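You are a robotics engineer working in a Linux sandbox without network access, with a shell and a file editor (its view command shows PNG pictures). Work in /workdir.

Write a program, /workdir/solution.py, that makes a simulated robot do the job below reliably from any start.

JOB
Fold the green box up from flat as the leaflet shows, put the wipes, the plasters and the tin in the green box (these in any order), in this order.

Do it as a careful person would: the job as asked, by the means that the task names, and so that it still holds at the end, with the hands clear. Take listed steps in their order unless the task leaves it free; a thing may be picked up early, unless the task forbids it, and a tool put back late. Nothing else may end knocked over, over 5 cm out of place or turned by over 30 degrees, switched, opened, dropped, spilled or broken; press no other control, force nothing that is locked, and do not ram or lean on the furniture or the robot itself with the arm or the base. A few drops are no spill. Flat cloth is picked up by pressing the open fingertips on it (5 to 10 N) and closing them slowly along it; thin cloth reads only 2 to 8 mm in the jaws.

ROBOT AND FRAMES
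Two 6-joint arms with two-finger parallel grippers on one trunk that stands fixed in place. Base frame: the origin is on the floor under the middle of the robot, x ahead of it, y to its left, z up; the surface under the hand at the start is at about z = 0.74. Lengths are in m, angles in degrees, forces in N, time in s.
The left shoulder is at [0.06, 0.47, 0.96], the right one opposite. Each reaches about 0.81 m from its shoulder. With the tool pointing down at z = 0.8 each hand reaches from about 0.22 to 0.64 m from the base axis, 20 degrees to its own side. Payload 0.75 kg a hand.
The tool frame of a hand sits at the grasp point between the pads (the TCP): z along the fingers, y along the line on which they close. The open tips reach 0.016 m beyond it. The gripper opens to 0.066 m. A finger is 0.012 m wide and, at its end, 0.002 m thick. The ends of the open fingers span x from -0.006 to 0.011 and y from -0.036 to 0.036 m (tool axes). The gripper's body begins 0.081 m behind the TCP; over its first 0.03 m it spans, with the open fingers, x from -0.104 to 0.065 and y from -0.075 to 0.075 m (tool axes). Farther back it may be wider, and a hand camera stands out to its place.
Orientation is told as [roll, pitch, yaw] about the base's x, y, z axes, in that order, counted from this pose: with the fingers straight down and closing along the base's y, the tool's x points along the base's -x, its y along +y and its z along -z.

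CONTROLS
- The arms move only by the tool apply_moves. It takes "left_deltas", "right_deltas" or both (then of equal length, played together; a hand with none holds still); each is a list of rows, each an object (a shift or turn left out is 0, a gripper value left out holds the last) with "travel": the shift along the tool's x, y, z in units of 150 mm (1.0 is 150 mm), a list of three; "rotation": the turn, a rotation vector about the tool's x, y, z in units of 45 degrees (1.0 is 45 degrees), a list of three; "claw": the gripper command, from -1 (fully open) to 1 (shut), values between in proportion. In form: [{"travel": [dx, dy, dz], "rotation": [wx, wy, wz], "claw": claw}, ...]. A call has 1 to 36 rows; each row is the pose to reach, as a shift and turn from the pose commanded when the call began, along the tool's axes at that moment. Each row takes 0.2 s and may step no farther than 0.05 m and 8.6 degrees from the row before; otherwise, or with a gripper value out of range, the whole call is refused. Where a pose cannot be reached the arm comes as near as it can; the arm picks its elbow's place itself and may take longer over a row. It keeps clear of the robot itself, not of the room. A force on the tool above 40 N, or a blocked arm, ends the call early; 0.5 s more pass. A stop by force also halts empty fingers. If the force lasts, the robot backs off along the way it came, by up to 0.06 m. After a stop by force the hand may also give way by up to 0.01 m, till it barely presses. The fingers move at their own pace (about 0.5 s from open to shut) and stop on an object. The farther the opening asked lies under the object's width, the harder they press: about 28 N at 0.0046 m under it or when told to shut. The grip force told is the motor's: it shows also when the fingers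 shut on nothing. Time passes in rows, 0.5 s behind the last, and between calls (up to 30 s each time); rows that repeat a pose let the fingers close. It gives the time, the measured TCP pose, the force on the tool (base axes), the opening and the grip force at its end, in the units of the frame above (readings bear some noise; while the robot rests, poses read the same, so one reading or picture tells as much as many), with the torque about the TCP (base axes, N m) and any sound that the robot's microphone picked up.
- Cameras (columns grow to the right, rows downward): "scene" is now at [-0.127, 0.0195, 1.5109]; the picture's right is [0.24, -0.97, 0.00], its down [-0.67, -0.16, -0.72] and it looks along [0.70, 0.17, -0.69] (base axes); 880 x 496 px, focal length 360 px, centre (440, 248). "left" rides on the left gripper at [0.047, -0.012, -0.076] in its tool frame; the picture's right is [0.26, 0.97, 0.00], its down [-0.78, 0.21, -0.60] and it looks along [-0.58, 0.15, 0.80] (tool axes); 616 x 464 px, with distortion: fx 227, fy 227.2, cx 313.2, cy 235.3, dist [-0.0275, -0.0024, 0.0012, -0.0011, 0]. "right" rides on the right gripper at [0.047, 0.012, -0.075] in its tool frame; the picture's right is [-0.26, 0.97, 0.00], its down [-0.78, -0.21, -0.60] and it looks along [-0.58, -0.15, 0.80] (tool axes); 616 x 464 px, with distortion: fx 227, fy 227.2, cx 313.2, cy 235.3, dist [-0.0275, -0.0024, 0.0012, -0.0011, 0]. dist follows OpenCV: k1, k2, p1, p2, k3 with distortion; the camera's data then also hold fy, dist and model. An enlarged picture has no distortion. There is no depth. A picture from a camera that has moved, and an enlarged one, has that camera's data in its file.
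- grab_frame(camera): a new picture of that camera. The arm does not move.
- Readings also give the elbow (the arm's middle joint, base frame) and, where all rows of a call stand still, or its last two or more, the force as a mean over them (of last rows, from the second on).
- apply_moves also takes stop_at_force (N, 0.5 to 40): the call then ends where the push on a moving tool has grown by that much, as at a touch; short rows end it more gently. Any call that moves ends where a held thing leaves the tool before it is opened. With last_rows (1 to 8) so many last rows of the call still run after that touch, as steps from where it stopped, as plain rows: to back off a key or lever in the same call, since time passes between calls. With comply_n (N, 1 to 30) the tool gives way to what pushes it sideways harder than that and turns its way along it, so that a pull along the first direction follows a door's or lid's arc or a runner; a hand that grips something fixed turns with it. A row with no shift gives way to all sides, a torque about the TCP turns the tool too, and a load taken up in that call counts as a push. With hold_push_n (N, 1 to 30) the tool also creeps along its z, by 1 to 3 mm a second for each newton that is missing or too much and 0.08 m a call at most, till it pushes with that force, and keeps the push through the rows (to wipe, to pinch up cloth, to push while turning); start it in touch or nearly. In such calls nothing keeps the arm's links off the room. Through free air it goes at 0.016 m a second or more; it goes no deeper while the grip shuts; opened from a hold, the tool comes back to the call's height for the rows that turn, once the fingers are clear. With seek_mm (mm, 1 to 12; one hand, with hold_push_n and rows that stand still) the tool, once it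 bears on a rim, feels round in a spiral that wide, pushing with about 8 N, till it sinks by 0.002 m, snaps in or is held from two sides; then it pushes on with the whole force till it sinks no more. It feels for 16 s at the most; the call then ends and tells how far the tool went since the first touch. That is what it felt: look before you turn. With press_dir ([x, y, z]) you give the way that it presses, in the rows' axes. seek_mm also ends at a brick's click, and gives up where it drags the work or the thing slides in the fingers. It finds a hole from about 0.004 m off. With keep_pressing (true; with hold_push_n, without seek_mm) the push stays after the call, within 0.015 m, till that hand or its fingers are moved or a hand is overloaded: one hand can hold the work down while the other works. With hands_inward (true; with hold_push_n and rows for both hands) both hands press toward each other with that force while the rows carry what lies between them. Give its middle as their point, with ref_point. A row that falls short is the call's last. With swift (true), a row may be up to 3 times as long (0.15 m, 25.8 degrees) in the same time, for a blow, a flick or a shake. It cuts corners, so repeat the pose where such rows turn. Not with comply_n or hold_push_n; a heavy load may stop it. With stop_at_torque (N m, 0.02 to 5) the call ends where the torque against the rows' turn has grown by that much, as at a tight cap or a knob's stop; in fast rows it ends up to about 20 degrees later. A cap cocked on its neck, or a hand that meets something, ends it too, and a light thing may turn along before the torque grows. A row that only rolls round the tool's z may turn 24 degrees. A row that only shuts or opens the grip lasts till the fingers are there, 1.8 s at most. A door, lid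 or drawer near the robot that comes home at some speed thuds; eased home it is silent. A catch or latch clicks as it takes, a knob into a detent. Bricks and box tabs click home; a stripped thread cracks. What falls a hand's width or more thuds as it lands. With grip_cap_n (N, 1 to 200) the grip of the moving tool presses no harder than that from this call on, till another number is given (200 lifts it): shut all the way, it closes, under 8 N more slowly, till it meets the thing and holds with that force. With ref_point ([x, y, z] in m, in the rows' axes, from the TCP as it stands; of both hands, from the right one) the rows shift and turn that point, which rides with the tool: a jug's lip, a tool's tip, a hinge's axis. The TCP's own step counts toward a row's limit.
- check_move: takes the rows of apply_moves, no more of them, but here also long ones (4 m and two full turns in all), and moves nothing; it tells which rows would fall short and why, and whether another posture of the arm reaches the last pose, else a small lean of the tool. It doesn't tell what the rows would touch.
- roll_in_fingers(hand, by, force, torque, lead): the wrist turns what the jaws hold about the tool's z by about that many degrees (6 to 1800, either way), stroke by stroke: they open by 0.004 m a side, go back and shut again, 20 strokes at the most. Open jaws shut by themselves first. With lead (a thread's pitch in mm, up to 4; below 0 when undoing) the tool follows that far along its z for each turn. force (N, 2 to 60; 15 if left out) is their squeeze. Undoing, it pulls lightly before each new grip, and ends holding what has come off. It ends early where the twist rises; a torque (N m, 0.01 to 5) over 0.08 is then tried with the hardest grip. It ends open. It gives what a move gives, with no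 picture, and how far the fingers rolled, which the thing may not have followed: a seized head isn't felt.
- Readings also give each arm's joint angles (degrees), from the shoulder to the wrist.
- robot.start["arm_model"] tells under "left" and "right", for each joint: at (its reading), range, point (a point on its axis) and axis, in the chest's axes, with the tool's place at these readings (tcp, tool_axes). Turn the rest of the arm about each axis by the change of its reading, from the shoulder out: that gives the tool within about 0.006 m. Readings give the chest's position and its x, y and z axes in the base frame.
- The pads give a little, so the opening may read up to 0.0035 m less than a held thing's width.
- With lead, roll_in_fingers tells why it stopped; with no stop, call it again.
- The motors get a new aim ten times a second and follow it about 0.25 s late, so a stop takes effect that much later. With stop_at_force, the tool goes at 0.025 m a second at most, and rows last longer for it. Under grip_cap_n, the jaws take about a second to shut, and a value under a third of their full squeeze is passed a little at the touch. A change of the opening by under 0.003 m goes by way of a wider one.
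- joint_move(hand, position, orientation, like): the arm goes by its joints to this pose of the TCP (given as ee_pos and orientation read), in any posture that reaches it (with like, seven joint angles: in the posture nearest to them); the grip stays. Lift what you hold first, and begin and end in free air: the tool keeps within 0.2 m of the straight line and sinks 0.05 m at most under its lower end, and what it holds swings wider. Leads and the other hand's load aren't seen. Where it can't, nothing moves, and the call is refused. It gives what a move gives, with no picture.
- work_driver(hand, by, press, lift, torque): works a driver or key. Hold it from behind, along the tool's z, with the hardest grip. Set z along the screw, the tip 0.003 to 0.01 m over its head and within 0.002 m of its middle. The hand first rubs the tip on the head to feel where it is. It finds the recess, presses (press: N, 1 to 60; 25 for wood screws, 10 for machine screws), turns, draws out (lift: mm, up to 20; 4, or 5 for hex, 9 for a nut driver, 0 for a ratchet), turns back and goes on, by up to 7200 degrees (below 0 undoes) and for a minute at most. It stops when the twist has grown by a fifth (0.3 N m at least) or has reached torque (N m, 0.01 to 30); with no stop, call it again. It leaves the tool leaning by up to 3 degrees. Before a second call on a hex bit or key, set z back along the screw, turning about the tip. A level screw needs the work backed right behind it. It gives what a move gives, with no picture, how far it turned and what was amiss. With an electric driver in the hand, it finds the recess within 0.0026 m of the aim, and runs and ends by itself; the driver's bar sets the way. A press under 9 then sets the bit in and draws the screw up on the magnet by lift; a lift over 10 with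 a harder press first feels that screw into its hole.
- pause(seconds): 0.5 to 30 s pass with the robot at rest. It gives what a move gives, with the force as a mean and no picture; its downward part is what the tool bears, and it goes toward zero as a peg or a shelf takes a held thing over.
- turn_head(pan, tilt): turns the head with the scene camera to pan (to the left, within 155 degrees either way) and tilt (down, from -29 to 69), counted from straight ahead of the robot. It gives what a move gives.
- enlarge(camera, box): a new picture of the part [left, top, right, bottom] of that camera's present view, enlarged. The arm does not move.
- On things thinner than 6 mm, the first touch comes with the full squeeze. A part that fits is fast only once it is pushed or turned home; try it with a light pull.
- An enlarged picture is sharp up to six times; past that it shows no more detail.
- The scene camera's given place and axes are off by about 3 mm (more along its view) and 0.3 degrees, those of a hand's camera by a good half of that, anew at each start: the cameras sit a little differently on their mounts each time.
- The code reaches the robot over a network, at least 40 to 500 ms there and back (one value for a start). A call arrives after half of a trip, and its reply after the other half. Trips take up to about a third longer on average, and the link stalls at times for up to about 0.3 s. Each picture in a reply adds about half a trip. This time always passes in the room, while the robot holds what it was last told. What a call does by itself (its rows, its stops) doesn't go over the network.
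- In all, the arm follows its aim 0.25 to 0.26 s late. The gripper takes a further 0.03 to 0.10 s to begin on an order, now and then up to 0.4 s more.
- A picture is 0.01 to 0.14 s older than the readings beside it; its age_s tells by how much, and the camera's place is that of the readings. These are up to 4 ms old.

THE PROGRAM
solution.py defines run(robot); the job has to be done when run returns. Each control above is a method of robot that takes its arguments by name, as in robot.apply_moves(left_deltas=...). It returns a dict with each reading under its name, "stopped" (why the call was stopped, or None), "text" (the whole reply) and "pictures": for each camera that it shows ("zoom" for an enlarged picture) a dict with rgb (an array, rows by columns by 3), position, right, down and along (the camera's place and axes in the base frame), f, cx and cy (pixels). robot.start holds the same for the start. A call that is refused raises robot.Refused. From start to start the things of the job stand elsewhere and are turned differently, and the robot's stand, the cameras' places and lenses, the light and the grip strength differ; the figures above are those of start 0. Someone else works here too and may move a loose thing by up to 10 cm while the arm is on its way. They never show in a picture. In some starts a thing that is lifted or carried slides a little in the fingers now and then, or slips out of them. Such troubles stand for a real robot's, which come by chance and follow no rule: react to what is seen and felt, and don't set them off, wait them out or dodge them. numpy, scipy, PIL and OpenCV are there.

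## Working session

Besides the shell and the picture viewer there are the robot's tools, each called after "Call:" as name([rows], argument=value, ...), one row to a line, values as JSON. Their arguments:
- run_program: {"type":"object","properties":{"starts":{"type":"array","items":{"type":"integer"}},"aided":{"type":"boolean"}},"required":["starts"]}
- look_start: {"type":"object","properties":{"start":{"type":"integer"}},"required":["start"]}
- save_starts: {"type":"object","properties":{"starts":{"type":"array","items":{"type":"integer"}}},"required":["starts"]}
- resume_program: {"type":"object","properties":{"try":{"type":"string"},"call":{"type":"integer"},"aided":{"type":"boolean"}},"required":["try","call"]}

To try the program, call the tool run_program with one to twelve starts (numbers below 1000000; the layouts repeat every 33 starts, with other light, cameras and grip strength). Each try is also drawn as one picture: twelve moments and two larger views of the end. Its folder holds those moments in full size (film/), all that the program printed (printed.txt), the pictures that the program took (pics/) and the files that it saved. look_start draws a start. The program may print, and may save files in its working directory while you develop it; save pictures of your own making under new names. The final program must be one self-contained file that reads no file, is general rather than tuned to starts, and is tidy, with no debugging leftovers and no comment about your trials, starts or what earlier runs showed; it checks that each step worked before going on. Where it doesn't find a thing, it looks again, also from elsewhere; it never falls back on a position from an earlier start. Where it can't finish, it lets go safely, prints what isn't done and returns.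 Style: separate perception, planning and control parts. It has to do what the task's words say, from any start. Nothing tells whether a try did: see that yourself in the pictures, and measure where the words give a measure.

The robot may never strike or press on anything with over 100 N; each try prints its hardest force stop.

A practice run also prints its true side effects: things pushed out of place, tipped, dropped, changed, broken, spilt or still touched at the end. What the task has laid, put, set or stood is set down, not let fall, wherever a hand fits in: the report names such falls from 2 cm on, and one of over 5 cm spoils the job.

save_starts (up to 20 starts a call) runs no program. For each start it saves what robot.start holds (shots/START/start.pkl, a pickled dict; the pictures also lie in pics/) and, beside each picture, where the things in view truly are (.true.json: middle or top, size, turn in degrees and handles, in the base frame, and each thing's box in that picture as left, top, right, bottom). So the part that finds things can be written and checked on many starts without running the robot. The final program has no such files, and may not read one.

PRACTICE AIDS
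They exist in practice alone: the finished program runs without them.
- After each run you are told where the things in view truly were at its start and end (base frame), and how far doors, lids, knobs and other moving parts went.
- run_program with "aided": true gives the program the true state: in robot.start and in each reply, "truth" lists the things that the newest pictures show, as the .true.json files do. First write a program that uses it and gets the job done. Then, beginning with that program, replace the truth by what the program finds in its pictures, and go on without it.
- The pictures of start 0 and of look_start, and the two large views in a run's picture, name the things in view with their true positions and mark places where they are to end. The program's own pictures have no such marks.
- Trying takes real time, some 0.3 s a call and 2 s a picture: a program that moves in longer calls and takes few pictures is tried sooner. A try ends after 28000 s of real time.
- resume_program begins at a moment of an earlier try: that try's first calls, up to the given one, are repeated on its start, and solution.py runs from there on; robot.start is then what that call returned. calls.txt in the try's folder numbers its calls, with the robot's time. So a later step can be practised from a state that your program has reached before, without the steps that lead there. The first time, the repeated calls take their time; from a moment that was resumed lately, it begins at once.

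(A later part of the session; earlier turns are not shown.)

Call:
run_program(starts=[14,25,20,3], aided=true)

```text
start 14: the program ran to its end; ended at 490 s after 326 calls; force stops 0; side effects: none; picture: runs/083_start14/film.png
truly, at the start (base frame, m): green box middle [0.303, 0.196, 0.741], turned -57.0 degrees; wipes middle [0.599, -0.086, 0.762], turned 126.0 degrees; green box inside top [0.306, 0.199, 0.743], turned -57.0 degrees; plasters middle [0.537, -0.137, 0.759], turned 129.0 degrees; tin middle [0.475, -0.188, 0.761], turned 130.0 degrees; green box back wall middle [0.379, 0.245, 0.741], turned to 0.0 degrees (shut 90.0, open 0.0); green box right back ear middle [0.444, 0.141, 0.741], turned to 0.0 degrees (shut 90.0, open 0.0); green box right outer wall middle [0.372, 0.089, 0.741], turned to 0.0 degrees (shut 90.0, open 0.0); green box front wall middle [0.227, 0.148, 0.741], turned to 0.0 degrees (shut 90.0, open 0.0); green box left back ear middle [0.312, 0.347, 0.741], turned to 0.0 degrees (shut 90.0, open 0.0); green box right wall top middle [0.389, 0.062, 0.741], turned to 0.0 degrees (shut 90.0, open 0.0); green box left outer wall middle [0.234, 0.304, 0.741], turned to 0.0 degrees (shut 90.0, open 0.0); green box right front ear middle [0.294, 0.045, 0.741], turned to 0.0 degrees (shut 90.0, open 0.0); green box right inner wall middle [0.406, 0.035, 0.741], turned to 0.0 degrees (shut 90.0, open 0.0); green box left wall top middle [0.217, 0.331, 0.741], turned to 0.0 degrees (shut 90.0, open 0.0); green box left front ear middle [0.162, 0.251, 0.741], turned to 0.0 degrees (shut 90.0, open 0.0)
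truly, at the end (base frame, m): green box middle [0.512, 0.14, 0.741], turned -127.0 degrees; wipes middle [0.599, -0.086, 0.762], turned 126.0 degrees; green box inside top [0.515, 0.138, 0.743], turned -127.0 degrees; plasters middle [0.537, -0.137, 0.759], turned 129.0 degrees; tin middle [0.475, -0.188, 0.761], turned 130.0 degrees; green box left front ear middle [0.533, 0.251, 0.778], turned to 77.3 degrees (shut 90.0, open 0.0); green box front wall middle [0.453, 0.185, 0.768], turned to 63.4 degrees (shut 90.0, open 0.0); green box left inner wall middle [0.612, 0.271, 0.807], turned to 1.2 degrees (shut 90.0, open 0.0); green box left wall top middle [0.599, 0.254, 0.784], turned to 1.1 degrees (shut 90.0, open 0.0); green box left outer wall middle [0.584, 0.235, 0.762], turned to 44.0 degrees (shut 90.0, open 0.0); green box left back ear middle [0.609, 0.193, 0.776], turned to 77.0 degrees (shut 90.0, open 0.0); green box right front ear middle [0.411, 0.09, 0.778], turned to 76.2 degrees (shut 90.0, open 0.0); green box back wall middle [0.569, 0.097, 0.769], turned to 71.3 degrees (shut 90.0, open 0.0); green box right outer wall middle [0.44, 0.045, 0.762], turned to 44.0 degrees (shut 90.0, open 0.0); green box right back ear middle [0.487, 0.032, 0.776], turned to 75.9 degrees (shut 90.0, open 0.0); green box right wall top middle [0.426, 0.027, 0.784], turned to 1.2 degrees (shut 90.0, open 0.0)
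truly, parts that move: green box back wall turns from 90 (shut) to 0 (open) degrees: 0 at the start, 0 to 140 on the way, 71.3 at the end; green box right back ear turns from 90 (shut) to 0 (open) degrees: 0 at the start, -5.4 to 149.3 on the way, 75.9 at the end; green box right outer wall turns from 90 (shut) to 0 (open) degrees: 0 at the start, 0 to 94.2 on the way, 44 at the end; green box front wall turns from 90 (shut) to 0 (open) degrees: 0 at the start, 0 to 140.1 on the way, 63.4 at the end; green box left back ear turns from 90 (shut) to 0 (open) degrees: 0 at the start, -5.4 to 151.6 on the way, 77 at the end; green box right wall top turns from 90 (shut) to 0 (open) degrees: 0 at the start, -0.1 to 3.6 on the way, 1.2 at the end; green box left outer wall turns from 90 (shut) to 0 (open) degrees: 0 at the start, 0 to 94.8 on the way, 44 at the end; green box right front ear turns from 90 (shut) to 0 (open) degrees: 0 at the start, -5.4 to 150.6 on the way, 76.2 at the end
 err 7.7 -0.3 0.0 F-3 Ro-3
135 t192 pinch F  | (394,167,-86) F18 B76
   see 139 sl s249 d0.06 err 7.2 -0.3 0.0 
   see 155 sl s234 d0.05 err 6.7 -0.7 0.1 
155 t220 pinch F  | (397,167,-86) F29 B76
   see 159 sl s253 d0.05 err 6.4 -0.8 0.1 
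   see 173 sl s210 d0.10 err 6.5 -1.3 -0.4 
173 t245 bend F  | (397,171,-84) F64 B72
   see 177 sl s224 d0.13 R err 5.9 -1.3 -0.5 
   see 189 sl s317 d0.05 err 5.7 -1.2 -0.5 Ri+3
189 t273 ear RF  | (396,171,-84) F77 B72
   see 193 sl s220 d0.13 err 5.5 -1.1 -0.5 Ri+3
   see 204 sl s342 d0.05 err 6.0 -1.4 0.1 Li+3 Ri+3
204 t294 ear LF  | (388,175,-80) F75 RF77 B72
   see 207 sl s241 d0.17 R err 6.1 -1.1 0.1 Li+3 Ri+3
   see 216 sl s288 d0.05 err 6.5 -0.7 0.1 Li+3 Ri+4
216 t315 ear LB  | (385,171,-82) F73 LF78 RF77 B72
   see 219 sl s283 d0.06 err 6.6 -1.0 0.2 Ri+4
   see 229 sl s334 d0.04 err 6.4 -1.5 -0.6 Ri+3
229 t338 move {'wall': 'F'} -> [ 397.  196. -154.] | (391,167,-78) F73 LF78 RF77 B72 LB78
   see 232 sl s187 d0.18 F err 6.1 -1.3 -0.6 Ri+3
   see 242 sl s244 d0.11 err 5.3 -1.1 -0.7 Li+3 Ri+4
242 t357 ear RB  | (391,194,-153) F71 LF78 RF77 B72 LB78
   see 245 sl s277 d0.06 err 5.0 -0.9 -0.6 Ro-3 Ri+6
   see 256 sl s299 d0.06 err 5.5 -1.5 0.1 Li+3 Ri+6
256 t382 move {'wall': 'F'} -> [433. 157. -98.] | (397,189,-158) F71 LF78 RF77 B73 LB78 RB77
   see 259 sl s263 d0.10 err 5.2 -1.3 0.1 Li+3 Ri+5
   see 269 sl s188 d0.19 F err 5.7 -0.9 0.0 Li+3 Ri+4
269 t401 tip L {'wall': 'F'} | (428,158,-98) F71 LF78 RF77 B73 LB78 RB77
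   see 272 sl s155 d0.07 err 5.7 -1.1 0.1 Li+3 Ri+4
   see 283 sl s177 d0.07 err 5.9 -0.4 -0.5 Ri+3
283 t428 move {'wall': 'F'} -> [ 448.  202. -112.] | (427,157,-97) F71 LF77 RF77 B72 LB77 RB77 Lo45
   see 287 sl s223 d0.07 err 6.7 -0.5 -0.6 Li+3 Ro-3 Ri+4
   see 296 sl s225 d0.11 err 7.6 -1.3 -0.4 F-3 B+3 Lo-4 Li+3 Ro-4 Ri+5
296 t448 move {'wall': 'F'} -> [ 512.  142. -127.] | (444,203,-112) F70 LF77 RF77 B72 LB77 RB77 Lo45
   see 299 sl s225 d0.12 err 7.9 -1.3 -0.4 F-3 B+4 LB-3 Lo-5 Li+3 Ro-4 Ri+6
   see 307 sl s221 d0.17 err 8.7 -3.8 -1.3 B+4 LB-3 Lo-7 Ro-4 Ri+7
307 t460 tip R {'wall': 'F'} | (509,144,-126) F67 LF77 RF77 B72 LB77 RB76 Lo44
   see 311 sl s250 d0.10 err 8.7 -3.5 -1.4 F-3 RF-3 B+5 LB-3 Lo-9 Li+4 Ro-5 Ri+7
   see 322 sl s226 d0.18 F err 6.1 -1.6 -1.0 Lo-6 Li+5 Ri+3
Stopped: no place found to tuck L
Not done: folding the box (tuck L, tuck R); putting the tin in; putting the plasters in; putting the wipes in
END 326 t490 (512,140,-127) F63 LF77 RF76 B71 LB77 RB76 Lo44 Ro44

start 25: the program ran to its end; ended at 1023 s after 749 calls; force stops 2, the hardest at 40 N; side effects: none; picture: runs/083_start25/film.png
truly, at the start (base frame, m): green box middle [0.339, 0.281, 0.741], turned -53.0 degrees; wipes middle [0.507, -0.059, 0.762], turned -50.0 degrees; green box inside top [0.343, 0.283, 0.743], turned -53.0 degrees; plasters middle [0.565, -0.004, 0.759], turned -46.0 degrees; tin middle [0.622, 0.051, 0.761], turned -46.0 degrees; green box right front ear middle [0.341, 0.129, 0.741], turned to 0.0 degrees (shut 90.0, open 0.0); green box right inner wall middle [0.454, 0.127, 0.741], turned to 0.0 degrees (shut 90.0, open 0.0); green box right wall top middle [0.435, 0.152, 0.741], turned to 0.0 degrees (shut 90.0, open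 0.0); small bamboo board middle [0.568, 0.0, 0.743], turned -46.0 degrees; green box right outer wall middle [0.415, 0.178, 0.741], turned to 0.0 degrees (shut 90.0, open 0.0); green box front wall middle [0.267, 0.226, 0.741], turned to 0.0 degrees (shut 90.0, open 0.0); green box back wall middle [0.412, 0.335, 0.741], turned to 0.0 degrees (shut 90.0, open 0.0); green box left back ear middle [0.338, 0.432, 0.741], turned to 0.0 degrees (shut 90.0, open 0.0); green box right back ear middle [0.484, 0.236, 0.741], turned to 0.0 degrees (shut 90.0, open 0.0); green box left outer wall middle [0.263, 0.383, 0.741], turned to 0.0 degrees (shut 90.0, open 0.0); green box left wall top middle [0.244, 0.409, 0.741], turned to 0.0 degrees (shut 90.0, open 0.0)
truly, at the end (base frame, m): green box middle [0.357, 0.088, 0.741], turned 142.0 degrees; wipes middle [0.392, 0.076, 0.758], turned -125.0 degrees; green box inside top [0.355, 0.084, 0.743], turned 142.0 degrees; plasters middle [0.325, 0.092, 0.755], turned -109.0 degrees; tin middle [0.622, 0.051, 0.761], turned -46.0 degrees; box leaflet middle [0.508, 0.693, 0.873], turned -44.0 degrees; green box right wall top middle [0.282, 0.146, 0.8], turned to 81.2 degrees (shut 90.0, open 0.0)
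truly, parts that move: green box right front ear turns from 90 (shut) to 0 (open) degrees: 0 at the start, -7.7 to 150.9 on the way, 89.5 at the end; green box right inner wall turns from 90 (shut) to 0 (open) degrees: 0 at the start, -0.1 to 108.7 on the way, 98 at the end; green box right wall top turns from 90 (shut) to 0 (open) degrees: 0 at the start, -0.1 to 100.1 on the way, 81.2 at the end; green box right outer wall turns from 90 (shut) to 0 (open) degrees: 0 at the start, 0 to 94.5 on the way, 89.6 at the end; green box front wall turns from 90 (shut) to 0 (open) degrees: 0 at the start, 0 to 141 on the way, 88 at the end; green box back wall turns from 90 (shut) to 0 (open) degrees: 0 at the start, 0 to 140.5 on the way, 88.7 at the end; green box left back ear turns from 90 (shut) to 0 (open) degrees: 0 at the start, -6.2 to 149.4 on the way, 84.1 at the end; green box right back ear turns from 90 (shut) to 0 (open) degrees: 0 at the start, -6.3 to 151.5 on the way, 89.5 at the end

   see 713 sl s-220 d4.21 B R L RB F err 213.5 554.0 -9.0 LF+6 LB+5 Lo+51 Li+58
   see 720 sl s-208 d4.44 L R F B err 214.9 550.5 -8.7 LF+6 LB+5 Lo+51 Li+58
   see 720 sl s-214 d4.77 L R F B err 199.4 567.7 -9.8 LF+6 LB+5 Lo+51 Li+58
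   see 720 sl s-141 d2.64 L R F B err 227.7 536.5 -8.1 LF+6 LB+5 Lo+51 Li+58
   see 720 sl s-257 d9.03 LB B R L RB F err 208.6 524.4 -10.1 LF+6 B-33 LB+5 Lo+51 Li+58
   see 720 sl s-189 d3.58 L R F B err 213.5 551.9 -8.2 F+18 LF+6 B+9 LB+5 Lo+51 Li+58
   see 727 sl s-170 d3.11 L R F B err 217.9 550.5 -8.2 F+19 LF+6 B+21 LB+5 Lo+51 Li+58
   see 727 sl s-175 d3.45 L R F B err 201.4 570.3 -10.6 F+19 LF+6 B+16 LB+5 Lo+51 Li+58
   see 727 sl s-106 d1.99 B R L RB F err 230.8 536.7 -7.4 F+19 LF+6 B+18 LB+5 Lo+51 Li+58
   see 727 sl s-160 d2.93 L R F B err 219.3 548.8 -7.8 F+19 LF+6 B+17 LB+5 Lo+51 Li+58
   see 727 sl s-150 d2.86 L R F B err 216.4 552.3 -8.4 F+19 LF+6 B+17 LB+5 Lo+51 Li+58
Left for now: the box cannot be made out
   see 730 s s69 d0.60 R err -2.0 3.3 0.1 LF+6 LB+5 Lo+51 Li+58
   see 735 sl s-234 d4.27 L R F B err 215.5 550.7 -8.6 LF+6 LB+5 Lo+51 Li+58
   see 735 sl s-224 d4.45 L R F B err 201.2 566.5 -9.8 LF+6 LB+5 Lo+51 Li+58
   see 735 sl s-155 d2.51 L R F B err 229.2 536.1 -8.2 LF+6 LB+5 Lo+51 Li+58
   see 735 sl s-315 d11.78 LB B R L F err 207.7 536.6 -18.6 LF+6 LB+5 Lo+51 Li+58
   see 735 sl s-215 d4.04 B R L RB F err 213.8 553.9 -9.3 LF+6 LB+5 Lo+51 Li+58
   see 742 sl s-185 d3.50 L R F B err 214.6 550.8 -8.4 F+19 LF+6 B+5 LB+5 Lo+51 Li+58
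   see 742 sl s-214 d4.84 L R F B err 199.6 566.4 -9.4 LF+6 LB+5 Lo+51 Li+58
   see 742 sl s-147 d2.62 L R F B err 227.7 536.2 -8.2 LF+6 LB+5 Lo+51 Li+58
   see 742 sl s-247 d9.02 B R L RF F err 198.2 515.5 -9.8 F-37 LF+6 LB+5 Lo+51 Li+58
   see 742 sl s-198 d4.26 L R F B err 213.4 552.7 -9.0 LF+6 LB+5 Lo+51 Li+58
   see 749 sl s-155 d2.99 L R F B err 215.6 553.1 -8.3 F+19 LF+6 B+17 LB+5 Lo+51 Li+58
   see 749 sl s-181 d3.54 L R F B err 201.6 570.6 -11.0 F+19 LF+6 B+16 LB+5 Lo+51 Li+58
   see 749 sl s-116 d2.10 B R L RB F err 231.3 536.5 -7.9 F+19 LF+6 B+17 LB+5 Lo+51 Li+58
   see 749 sl s-167 d3.16 L R F B err 218.2 550.0 -8.0 F+19 LF+6 B+17 LB+5 Lo+51 Li+58
   see 749 sl s-150 d2.89 L R F B err 216.1 552.8 -8.5 F+19 LF+6 B+17 LB+5 Lo+51 Li+58
Stopped: the box cannot be made out
Not done: end L of the box was not heard to lock; putting the tin in; putting the wipes in
END 749 t1023 (357,88,142) F88? LF83? RF90? B89? LB84? RB90? Lo38? Lt56? Li65? Ro90? Rt81 Ri98?

start 20: the program ran to its end; ended at 993 s after 769 calls; force stops 0; side effects: none; picture: runs/083_start20/film.png
truly, at the start (base frame, m): green box middle [0.281, 0.18, 0.741], turned -8.0 degrees; wipes middle [0.438, -0.088, 0.762], turned -49.0 degrees; green box inside top [0.282, 0.183, 0.743], turned -8.0 degrees; plasters middle [0.495, -0.031, 0.759], turned -45.0 degrees; tin middle [0.551, 0.025, 0.761], turned -45.0 degrees; green box front wall middle [0.269, 0.09, 0.741], turned to 0.0 degrees (shut 90.0, open 0.0); green box right front ear middle [0.39, 0.074, 0.741], turned to 0.0 degrees (shut 90.0, open 0.0); green box back wall middle [0.294, 0.269, 0.741], turned to 0.0 degrees (shut 90.0, open 0.0); green box right outer wall middle [0.408, 0.161, 0.741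], turned to 0.0 degrees (shut 90.0, open 0.0); green box right back ear middle [0.415, 0.25, 0.741], turned to 0.0 degrees (shut 90.0, open 0.0); green box left outer wall middle [0.155, 0.198, 0.741], turned to 0.0 degrees (shut 90.0, open 0.0); small bamboo board middle [0.498, -0.028, 0.743], turned -45.0 degrees; green box right wall top middle [0.44, 0.157, 0.741], turned to 0.0 degrees (shut 90.0, open 0.0); green box left front ear middle [0.148, 0.109, 0.741], turned to 0.0 degrees (shut 90.0, open 0.0); green box left back ear middle [0.173, 0.285, 0.741], turned to 0.0 degrees (shut 90.0, open 0.0); green box right inner wall middle [0.471, 0.152, 0.741], turned to 0.0 degrees (shut 90.0, open 0.0)
truly, at the end (base frame, m): green box middle [0.36, 0.114, 0.741], turned 22.0 degrees; wipes middle [0.335, 0.057, 0.766], turned -158.0 degrees; green box inside top [0.358, 0.118, 0.743], turned 22.0 degrees; plasters middle [0.335, 0.131, 0.755], turned 110.0 degrees; tin middle [0.405, 0.107, 0.757], turned 19.0 degrees; box leaflet middle [0.488, 0.684, 0.873], turned -45.0 degrees; green box back wall middle [0.336, 0.173, 0.771], turned to 86.9 degrees (shut 90.0, open 0.0); green box right back ear middle [0.437, 0.184, 0.771], turned to 83.6 degrees (shut 90.0, open 0.0); green box right inner wall middle [0.461, 0.155, 0.798], turned to 62.0 degrees (shut 90.0, open 0.0); green box right outer wall middle [0.47, 0.159, 0.763], turned to 46.3 degrees (shut 90.0, open 0.0)
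truly, parts that move: green box front wall turns from 90 (shut) to 0 (open) degrees: 0 at the start, 0 to 141.6 on the way, 91.3 at the end; green box right front ear turns from 90 (shut) to 0 (open) degrees: 0 at the start, -8.9 to 150.6 on the way, 87.8 at the end; green box back wall turns from 90 (shut) to 0 (open) degrees: 0 at the start, 0 to 142 on the way, 86.9 at the end; green box right outer wall turns from 90 (shut) to 0 (open) degrees: 0 at the start, 0 to 94.6 on the way, 46.3 at the end; green box right back ear turns from 90 (shut) to 0 (open) degrees: 0 at the start, -9.7 to 150.4 on the way, 83.6 at the end; green box left outer wall turns from 90 (shut) to 0 (open) degrees: 0 at the start, 0 to 94.2 on the way, 89.6 at the end; green box right wall top turns from 90 (shut) to 0 (open) degrees: 0 at the start, -0.1 to 99.3 on the way, 55.3 at the end; green box left front ear turns from 90 (shut) to 0 (open) degrees: 0 at the start, -8.9 to 148.5 on the way, 89.6 at the end
4 RB+6 Ro+43 Ri+62
   see 733 sl s-310 d12.20 F L LF R B err 174.7 513.7 -57.4 F-4 RB+6 Ro+43 Ri+62
   see 740 sl s-194 d3.75 RF F L LF R B err 180.7 527.2 -67.3 F-51 B+22 RB+6 Ro+43 Ri+62
   see 740 sl s-126 d2.40 F L LF R B err 198.7 508.7 -67.0 F-51 B+21 RB+6 Ro+43 Ri+62
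   see 740 sl s-175 d3.80 RF F L LF R B err 166.7 541.5 -67.7 F-51 B+18 RB+6 Ro+43 Ri+62
   see 740 sl s-196 d3.54 F L LF R B err 182.9 527.0 -67.8 F+3 B+20 RB+6 Ro+43 Ri+62
   see 740 sl s-134 d2.94 F L LF R B err 192.8 511.0 -63.4 F-52 B+15 RB+6 Ro+43 Ri+62
   see 747 sl s-189 d3.25 F L LF R B err 176.6 530.5 -68.2 F+15 B+19 RB+6 Ro+43 Ri+62
   see 747 sl s-92 d1.82 R B L LF err 198.7 507.3 -67.6 F+16 B+19 RB+6 Ro+43 Ri+62
   see 747 sl s-281 d8.02 R B L F err 152.6 528.1 -52.2 F-4 RB+6 Ro+43 Ri+62
   see 747 sl s-185 d3.25 R B L F err 176.0 530.5 -67.3 F+15 B+19 RB+6 Ro+43 Ri+62
   see 747 sl s-236 d5.08 R B L F err 168.4 496.7 -49.0 F-4 RB+6 Ro+43 Ri+62
Left for now: the box cannot be made out
   see 750 s s30 d0.81 R F err 0.2 3.1 -0.8 F-4 RB+6 Ro+43 Ri+62
   see 755 sl s-263 d5.01 R B L F err 180.8 523.8 -65.3 F-4 RB+6 Ro+43 Ri+62
   see 755 sl s-165 d2.66 R B L F err 196.6 508.3 -65.4 F-4 RB+6 Ro+43 Ri+62
   see 755 sl s-273 d5.67 F L LF R B err 164.4 538.1 -64.2 F-4 RB+6 Ro+43 Ri+62
   see 755 sl s-235 d4.33 F L LF R B err 182.2 525.8 -67.4 F-4 RB+6 Ro+43 Ri+62
   see 755 sl s-178 d2.90 R B L F err 193.7 508.4 -63.5 F-4 RB+6 Ro+43 Ri+62
   see 762 sl s-188 d3.68 RF F L LF R B err 182.3 525.5 -67.3 F-51 B+22 RB+6 Ro+43 Ri+62
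   see 762 sl s-123 d2.35 F L LF R B err 198.7 508.8 -67.0 F-51 B+21 RB+6 Ro+43 Ri+62
   see 762 sl s-263 d5.91 F L LF R B err 165.7 538.1 -63.3 F-4 RB+6 Ro+43 Ri+62
   see 762 sl s-207 d3.67 F L LF R B err 182.7 528.0 -68.5 F+3 B+20 RB+6 Ro+43 Ri+62
   see 762 sl s-194 d4.10 RF LB F L LF R B err 191.5 513.4 -62.3 F-46 B+20 RB+6 Ro+43 Ri+62
   see 769 sl s-183 d3.17 R B L F err 184.9 521.7 -68.1 F+15 B+21 RB+6 Ro+43 Ri+62
   see 769 sl s-96 d1.87 F L LF R B err 199.0 506.9 -67.6 F+19 B+20 RB+6 Ro+43 Ri+62
   see 769 sl s-189 d3.40 R B L F err 170.5 538.0 -69.4 F+14 B+20 RB+6 Ro+43 Ri+62
   see 769 sl s-188 d3.30 F L LF R B err 179.4 527.7 -68.4 F+15 B+20 RB+6 Ro+43 Ri+62
   see 769 sl s-94 d1.86 R B L F err 198.8 507.1 -67.6 F+15 B+20 RB+6 Ro+43 Ri+62
Stopped: the box cannot be made out
Not done: end R of the box was not heard to lock; putting the wipes in
END 769 t993 (360,114,22) F91? LF90? RF88? B87 LB90? RB84 Lo90? Lt82? Li97? Ro46 Rt55? Ri62

start 3: the program ran to its end; ended at 883 s after 683 calls; force stops 1, the hardest at 40 N; side effects: none; picture: runs/083_start3/film.png
truly, at the start (base frame, m): green box middle [0.263, 0.208, 0.741], turned -67.0 degrees; wipes middle [0.457, -0.091, 0.762], turned -46.0 degrees; green box inside top [0.266, 0.21, 0.743], turned -67.0 degrees; plasters middle [0.511, -0.032, 0.759], turned -43.0 degrees; tin middle [0.565, 0.027, 0.761], turned -42.0 degrees; green box right inner wall middle [0.337, 0.032, 0.741], turned to 0.0 degrees (shut 90.0, open 0.0); green box right wall top middle [0.325, 0.061, 0.741], turned to 0.0 degrees (shut 90.0, open 0.0); green box right outer wall middle [0.312, 0.091, 0.741], turned to 0.0 degrees (shut 90.0, open 0.0); small bamboo board middle [0.514, -0.028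, 0.743], turned -42.0 degrees; green box right front ear middle [0.228, 0.061, 0.741], turned to 0.0 degrees (shut 90.0, open 0.0); green box right back ear middle [0.392, 0.13, 0.741], turned to 0.0 degrees (shut 90.0, open 0.0); green box back wall middle [0.346, 0.243, 0.741], turned to 0.0 degrees (shut 90.0, open 0.0); green box front wall middle [0.179, 0.173, 0.741], turned to 0.0 degrees (shut 90.0, open 0.0); green box left back ear middle [0.297, 0.356, 0.741], turned to 0.0 degrees (shut 90.0, open 0.0); green box left outer wall middle [0.213, 0.326, 0.741], turned to 0.0 degrees (shut 90.0, open 0.0); green box left wall top middle [0.2, 0.356, 0.741], turned to 0.0 degrees (shut 90.0, open 0.0)
truly, at the end (base frame, m): green box middle [0.302, 0.081, 0.741], turned 56.0 degrees; wipes middle [0.288, 0.035, 0.758], turned -34.0 degrees; green box inside top [0.299, 0.083, 0.743], turned 56.0 degrees; plasters middle [0.295, 0.092, 0.755], turned 145.0 degrees; tin middle [0.344, 0.13, 0.757], turned -47.0 degrees; green box back wall middle [0.251, 0.115, 0.771], turned to 89.2 degrees (shut 90.0, open 0.0); green box right wall top middle [0.356, 0.159, 0.8], turned to 81.3 degrees (shut 90.0, open 0.0); green box right back ear middle [0.327, 0.179, 0.77], turned to 89.5 degrees (shut 90.0, open 0.0); green box right inner wall middle [0.353, 0.156, 0.772], turned to 97.9 degrees (shut 90.0, open 0.0); green box right outer wall middle [0.357, 0.162, 0.771], turned to 89.6 degrees (shut 90.0, open 0.0); green box left wall top middle [0.248, 0.002, 0.8], turned to 81.6 degrees (shut 90.0, open 0.0); green box left back ear middle [0.22, 0.021, 0.77], turned to 89.5 degrees (shut 90.0, open 0.0); green box front wall middle [0.353, 0.046, 0.771],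 turned to 89.5 degrees (shut 90.0, open 0.0); green box left inner wall middle [0.251, 0.005, 0.772], turned to 97.6 degrees (shut 90.0, open 0.0); green box left outer wall middle [0.247, -0.001, 0.771], turned to 89.6 degrees (shut 90.0, open 0.0); small bamboo board middle [0.514, -0.028, 0.743], turned -42.0 degrees
truly, parts that move: green box right inner wall turns from 90 (shut) to 0 (open) degrees: 0 at the start, 0 to 108.8 on the way, 97.9 at the end; green box right wall top turns from 90 (shut) to 0 (open) degrees: 0 at the start, 0 to 99.7 on the way, 81.3 at the end; green box right outer wall turns from 90 (shut) to 0 (open) degrees: 0 at the start, 0 to 94.3 on the way, 89.6 at the end; green box right front ear turns from 90 (shut) to 0 (open) degrees: 0 at the start, -7.3 to 151.3 on the way, 89.5 at the end; green box right back ear turns from 90 (shut) to 0 (open) degrees: 0 at the start, -4 to 152.2 on the way, 89.5 at the end; green box back wall turns from 90 (shut) to 0 (open) degrees: 0 at the start, 0 to 139 on the way, 89.2 at the end; green box front wall turns from 90 (shut) to 0 (open) degrees: 0 at the start, 0 to 140.4 on the way, 89.5 at the end; green box left back ear turns from 90 (shut) to 0 (open) degrees: 0 at the start, -4.1 to 147.4 on the way, 89.5 at the end
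.] | (292,82,55) F90 LF90 RF90 B89 LB90? RB90 Lo90 Lt82 Li98 Ro90 Rt81 Ri98
   rest 568 tin r 1.00 [ 5.8 -0.7 -1.1] y+0
   rest 570 tin r 1.00 [ 5.6 -1.2  0.2] y+0
   see 579 sr s177 d0.10 err 4.7 -0.8 -0.4 
   hand 580 tin r 0.74 [4.9 0.8 2.2] y+0 tilt6/1
   set 589 t[59 -7 16]
   see 591 sr s205 d0.08 err 4.5 -0.5 -0.6 
   put  592 tin r 1.00 [ 4.2 -0.1  1.4] y+0
   find 598 plasters s 1.00 [ 8.5  0.2 -3.1] y+1
592 t791 pack plasters left spin180 p-34 r0 w60 slot[ 2. 15.] | (299,76,56) F90? LF90? RF90? B89? LB90? RB90? Lo90? Lt82? Li98? Ro90? Rt81? Ri98?
   rest 601 plasters l 1.00 [ 5.2 -1.2 -2.1] y+0
   rest 603 plasters l 1.00 [ 5.4 -1.  -1.4] y+0
   see 612 sl s199 d0.07 err 2.9 0.1 -0.8 
   hand 613 plasters l 0.92 [ 2.3  0.5 -0.3] y-0
   set 620 t[65 -8 16] p[-2 12 14]y-1
   see 622 sl s226 d0.07 err 3.3 0.5 -0.5 
   put  623 plasters l 0.54 [2.4 0.8 0.1] y+1
   put  624 plasters s 1.00 [ 3.9  0.5 -1.7] y+1 tilt3/0
   find 626 wipes s 1.00 [ 5.8 -1.6 -3.6] y+0
624 t825 pack wipes right spin0 p0 r0 w64 slot[-50. -18.] | (302,81,56) F90 LF90? RF90 B89 LB90? RB90 Lo90 Lt82 Li98 Ro90 Rt81 Ri98
   rest 632 wipes r 0.97 [ 2.7  0.1 -2. ] y+0
   rest 634 wipes r 1.00 [ 2.4  0.4 -1.7] y+0
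   see 641 sr s201 d0.15 L err 3.3 0.7 -0.5 
   hand 642 wipes r 0.97 [ 3.8 -1.3 -0.5] y+1
   set 651 t[64 -7 16] p[ 5 12 14]y-1 w[-46 -14  17]y0
   see 653 sr s273 d0.09 err 2.9 0.0 -0.5 
   put  654 wipes r 1.00 [ 4.2 -0.5  3.2] y-1
   see 657 s s189 d0.08 err 3.1 -0.0 -0.5 
   find 659 tin s 1.00 [3.3 0.6 1.4] y+0
   find 661 plasters s 0.67 [ 3.2 -0.2  0.6] y-1
   find 662 plasters s 0.70 [-6.2  6.  10.3] y-2
   find 664 wipes s 0.29 [410.8  88.3   0.7] y+71
   find 665 wipes s 0.46 [15.8 -7.8  0.8] y-5
   find 666 wipes s 0.58 [-19.6  15.    0.9] y-0
   find 669 wipes s 0.30 [410.8  87.8   0.7] y+73
   find 670 wipes s 0.50 [15.7 -7.9  0.9] y-5
   find 671 wipes s 0.58 [-19.3  14.7   1. ] y-0
   find 674 wipes s 0.17 [413.   90.8   0.7] y+71
   find 675 wipes s 0.29 [ 16.7 -10.4   1. ] y-13
   find 676 wipes s 0.54 [-16.   13.6   1. ] y-6
   find 679 wipes s 0.19 [412.2  90.2   0.7] y+71
   find 680 wipes s 0.52 [16.  -9.3  1. ] y-3
   find 681 wipes s 0.41 [-13.5   9.9   1. ] y-0
   find 683 wipes l 0.12 [464.8  86.7   1.5] y+28
   find 683 wipes l 0.56 [ 14.4 -14.    0.9] y-3
   find 683 wipes l 0.76 [ 1.9 -0.9  1.8] y-1
Done: the box is folded and holds all three goods.
END 683 t883 (302,81,56) F90 LF90? RF90 B89 LB90 RB90 Lo90 Lt82 Li98 Ro90 Rt81 Ri98
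```

```bash
cd /workdir; for s in 25 20; do echo == $s; grep -v "^   see\|^   find\|^   rest\|^   hand\|^   put\|^$" runs/083_start$s/printed.txt | cut -c1-170; done
```

```text
== 25
  calib left [ 0.6  0.2 -0.4 -2.6 -2.2 -2.2 -7.1 -4.5 -0.3  0.2 -0.1 -0.2]
17 t21 pinch F  | (339,281,-53) 
35 t47 move {'x': 0} -> [414. 317. -54.] | (321,273,-54) 
  !! stop 44 stopped in row 4 (left hand): the force on the tool passed its limit at 40 N (the readings are from after the  l[12. -3.  4.]
Interrupted: stopped in row 4 (left hand): the force on the tool passed its limit at 40 N (the readings are from after the stop); the commanded pose is now the measured o
55 t70 pinch B  | (328,273,-54) 
74 t96 pinch B  | (330,277,-53) B6
93 t121 pinch B  | (328,277,-53) B21
111 t145 pinch B  | (326,275,-53) B30
128 t168 bend B  | (325,274,-53) B64
142 t188 move {'wall': 'B'} -> [403. 275. -98.] | (324,275,-53) B77
156 t208 pinch F  | (400,275,-98) B76
172 t232 pinch F  | (401,275,-98) F19 B76
  !! stop 189 stopped in row 2 (left hand): the force on the tool passed its limit at 40 N (the readings are from after the 
Interrupted (pinch F): stopped in row 2 (left hand): the force on the tool passed its limit at 40 N (the readings are from after the stop); the commanded pose is now the 
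200 t268 pinch F  | (408,273,-98) F30 B76
219 t296 bend F  | (413,271,-98) F58 B76
233 t322 ear RF  | (413,272,-98) F77 B76
248 t343 ear LB  | (408,278,-94) F76 RF78 B75
262 t364 ear LF  | (418,272,-90) F76 RF77 B76 LB77
274 t385 move {'wall': 'F'} -> [416. 294.  87.] | (411,265,-94) F75 LF77 RF77 B76 LB77
287 t408 ear RB  | (411,296,86) F73 LF77 RF77 B76 LB77
301 t428 move {'wall': 'F'} -> [439. 263.  83.] | (405,293,83) F73 LF77 RF77 B76 LB77 RB78
314 t444 tip L {'wall': 'B'} | (434,262,83) F73 LF77 RF77 B76 LB77 RB78
326 t469 tip R {'wall': 'B'} | (434,259,81) F72 LF76 RF77 B75 LB76 RB78 Lo44
341 t498 move {'wall': 'F'} -> [366. 199.  82.] | (437,259,82) F72 LF76 RF76 B74 LB76 RB77 Lo44 Ro44
355 t516 tuck R {'lean': 30} | (364,200,82) F71 LF76 RF76 B74 LB76 RB77 Lo44 Ro44
  calib right [-0.3  0.   0.1  0.3  3.2  0.4  9.8 -2.1  1.3 -0.1 -0.  -0.1]
Interrupted (tuck R): the walls have not come up
430 t611 tuck R {'lean': 15} | (355,140,82) F74 LF77 RF77 B74 LB77 RB78 Lo36 Ro49
  !! 475 [('heard', 'click, click')]
484 t681 move {'wall': 'F'} -> [358. 138. 232.] | (355,139,82) F88 LF83 RF90 B89? LB84 RB90 Lo36 Ro90 Rt81 Ri98
498 t713 tuck L {'lean': 15} | (357,141,-129) F88 LF83 RF90 B89 LB84 RB90 Lo36 Ro90 Rt81 Ri98
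  !! stop 524 stopped in row 2 (left hand): the held thing left the tool; the commanded pose is now the measured one r[ 1.  5. 10.]
538 t767 press L  | (358,142,-129) F88? LF90 RF90 B89 LB90 RB90 Lo90 Lt70 Li109 Ro90 Rt81 Ri98
567 t804 press L  | (355,144,-128) F88 LF90 RF90? B89 LB90 RB90 Lo90 Lt70 Li108 Ro90 Rt81 Ri98
594 t834 press L  | (353,146,-127) F88 LF90 RF90? B89 LB90 RB90 Lo90 Lt70 Li108 Ro90 Rt81 Ri98
Left for now: no way found to take the tin
631 t867 move {'wall': 'F'} -> [354. 100. 144.] | (351,147,-126) F88 LF90 RF90? B89? LB90? RB90? Lo90 Lt70 Li108 Ro90? Rt81? Ri98?
646 t889 pack plasters left spin180 p-34 r0 w60 slot[ 4. 15.] | (350,103,144) F88 LF90 RF90 B89 LB90 RB90? Lo90 Lt70 Li107 Ro90 Rt81 Ri98
   set 670 p[ 1 13 14]y1
673 t916 pack wipes right spin0 p-24 r9 w64 slot[-50.   0.] | (350,103,144) F88 LF85 RF90? B89 LB86 RB90? Lo50 Lt54 Li64 Ro90 Rt81 Ri98
   set 700 p[28 17 14]y19 w[-35 -12  17]y3
Left for now: the box cannot be made out
Stopped: the box cannot be made out
Not done: end L of the box was not heard to lock; putting the tin in; putting the wipes in
END 749 t1023 (357,88,142) F88? LF83? RF90? B89? LB84? RB90? Lo38? Lt56? Li65? Ro90? Rt81 Ri98?
== 20
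  calib left [-0.   0.   0.  -1.3  0.9  2.2  0.2  0.4  1.   0.1 -0.1  0. ]
17 t20 move {'x': 0} -> [400. 303.  -8.] | (281,180,-8) 
34 t38 pinch B  | (388,280,-4) 
51 t62 pinch B  | (384,286,-4) B11
71 t87 pinch B  | (383,284,-4) B23
91 t111 pinch B  | (384,282,-4) B31
106 t132 raise B  | (386,278,-4) B38
118 t146 bend B  | (385,268,-4) B54
132 t166 pinch F  | (386,267,-5) B77
151 t190 pinch F  | (384,270,-5) F11 B76
169 t213 pinch F  | (384,274,-6) F24 B76
189 t238 pinch F  | (384,278,-6) F32 B76
207 t261 bend F  | (382,281,-6) F64 B73
222 t281 ear RF  | (379,281,-6) F78 B73
235 t304 ear LB  | (374,277,-3) F77 RF78 B73
256 t335 ear LF  | (379,283,1) F77 RF78 B72 LB77
268 t354 ear RB  | (386,279,-5) F76 LF76 RF77 B72 LB77
281 t381 move {'wall': 'F'} -> [ 380.  200. -113.] | (381,283,-8) F76 LF76 RF77 B73 LB76 RB77
294 t400 tip L {'wall': 'F'} | (379,192,-113) F76 LF76 RF77 B73 LB76 RB77
307 t424 move {'wall': 'F'} -> [ 453.  257. -113.] | (380,191,-113) F75 LF76 RF77 B72 LB76 RB77 Lo44
319 t443 tip R {'wall': 'F'} | (454,250,-113) F75 LF76 RF77 B72 LB76 RB77 Lo44
333 t464 move {'wall': 'F'} -> [361. 179. -98.] | (451,248,-113) F75 LF76 RF77 B71 LB76 RB76 Lo44 Ro44
346 t479 tuck L {'lean': 22} | (363,174,-98) F74 LF76 RF77 B71 LB76 RB76 Lo44 Ro44
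  calib right [ 0.5 -0.2 -0.1 -3.1  1.  -1.9 -2.1  7.  -1.6  0.1  0.2  0.2]
  !! stop 398 stopped in row 2 (left hand): the held thing left the tool; the commanded pose is now the measured one r[ 4.  9. 20.]
  !! 398 [('heard', 'click, click')]
412 t560 move {'wall': 'F'} -> [348. 148.  51.] | (364,172,-99) F89? LF90 RF85 B87 LB90 RB84 Lo90 Lt82 Li98 Ro44
426 t592 tuck R {'lean': 15} | (348,142,51) F89 LF90 RF85 B87 LB90 RB84 Lo90 Lt82 Li98 Ro44
  !! stop 451 stopped in row 2 (left hand): the held thing left the tool; the commanded pose is now the measured one r[1. 4. 8.]
466 t642 press R  | (348,143,51) F89 LF90 RF90 B87? LB90 RB90 Lo90 Lt82 Li97 Ro90 Rt70 Ri109
491 t676 press R  | (347,143,52) F89 LF90 RF90 B87 LB90? RB90 Lo90 Lt82 Li97 Ro90 Rt70 Ri108
516 t703 press R  | (344,146,53) F89 LF90 RF90 B87 LB90? RB90 Lo90 Lt82 Li97 Ro90 Rt70 Ri108
551 t735 move {'wall': 'F'} -> [341. 124.  24.] | (342,148,54) F89? LF90? RF90 B87 LB90? RB90 Lo90? Lt82? Li97? Ro90 Rt70 Ri107
566 t761 pack tin left spin330 p-34 r0 w66 slot[ 58. -12.] | (344,118,24) F89? LF90? RF90? B87 LB90? RB90? Lo90? Lt82? Li97? Ro90? Rt70? Ri107?
   set 598 t[25 -9 16]
619 t813 pack plasters left spin180 p-34 r0 w60 slot[-24.  21.] | (357,114,24) F88 LF90? RF86 B87 LB90 RB84 Lo90 Lt82 Li97 Ro50 Rt55 Ri62
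   set 645 t[ 39 -14  16] p[-23  18  14]y0
649 t847 pack wipes right spin0 p-12 r0 w64 slot[-48. -24.] | (357,114,24) F88 LF90? RF86 B87 LB90? RB84 Lo90 Lt82 Li97 Ro50 Rt55 Ri62
   set 677 t[ 39 -10  16] p[-21  21  14]y0 w[-43 -41  25]y89
681 t894 pack wipes left spin0 p0 r0 w53 slot[-48. -24.] | (360,110,24) F84? LF90? RF81? B87? LB90? RB84? Lo90? Lt82? Li97? Ro48? Rt55? Ri62?
695 t912 pack wipes left spin0 p-12 r15 w48 slot[-60.   3.] | (360,110,24) F84? LF90? RF81? B87? LB90? RB84? Lo90? Lt82? Li97? Ro48? Rt55? Ri62?
Interrupted (pack the wipes): wipes: not between the fingers
Left for now: the box cannot be made out
Stopped: the box cannot be made out
Not done: end R of the box was not heard to lock; putting the wipes in
END 769 t993 (360,114,22) F91? LF90? RF88? B87 LB90? RB84 Lo90? Lt82? Li97? Ro46 Rt55? Ri62
```

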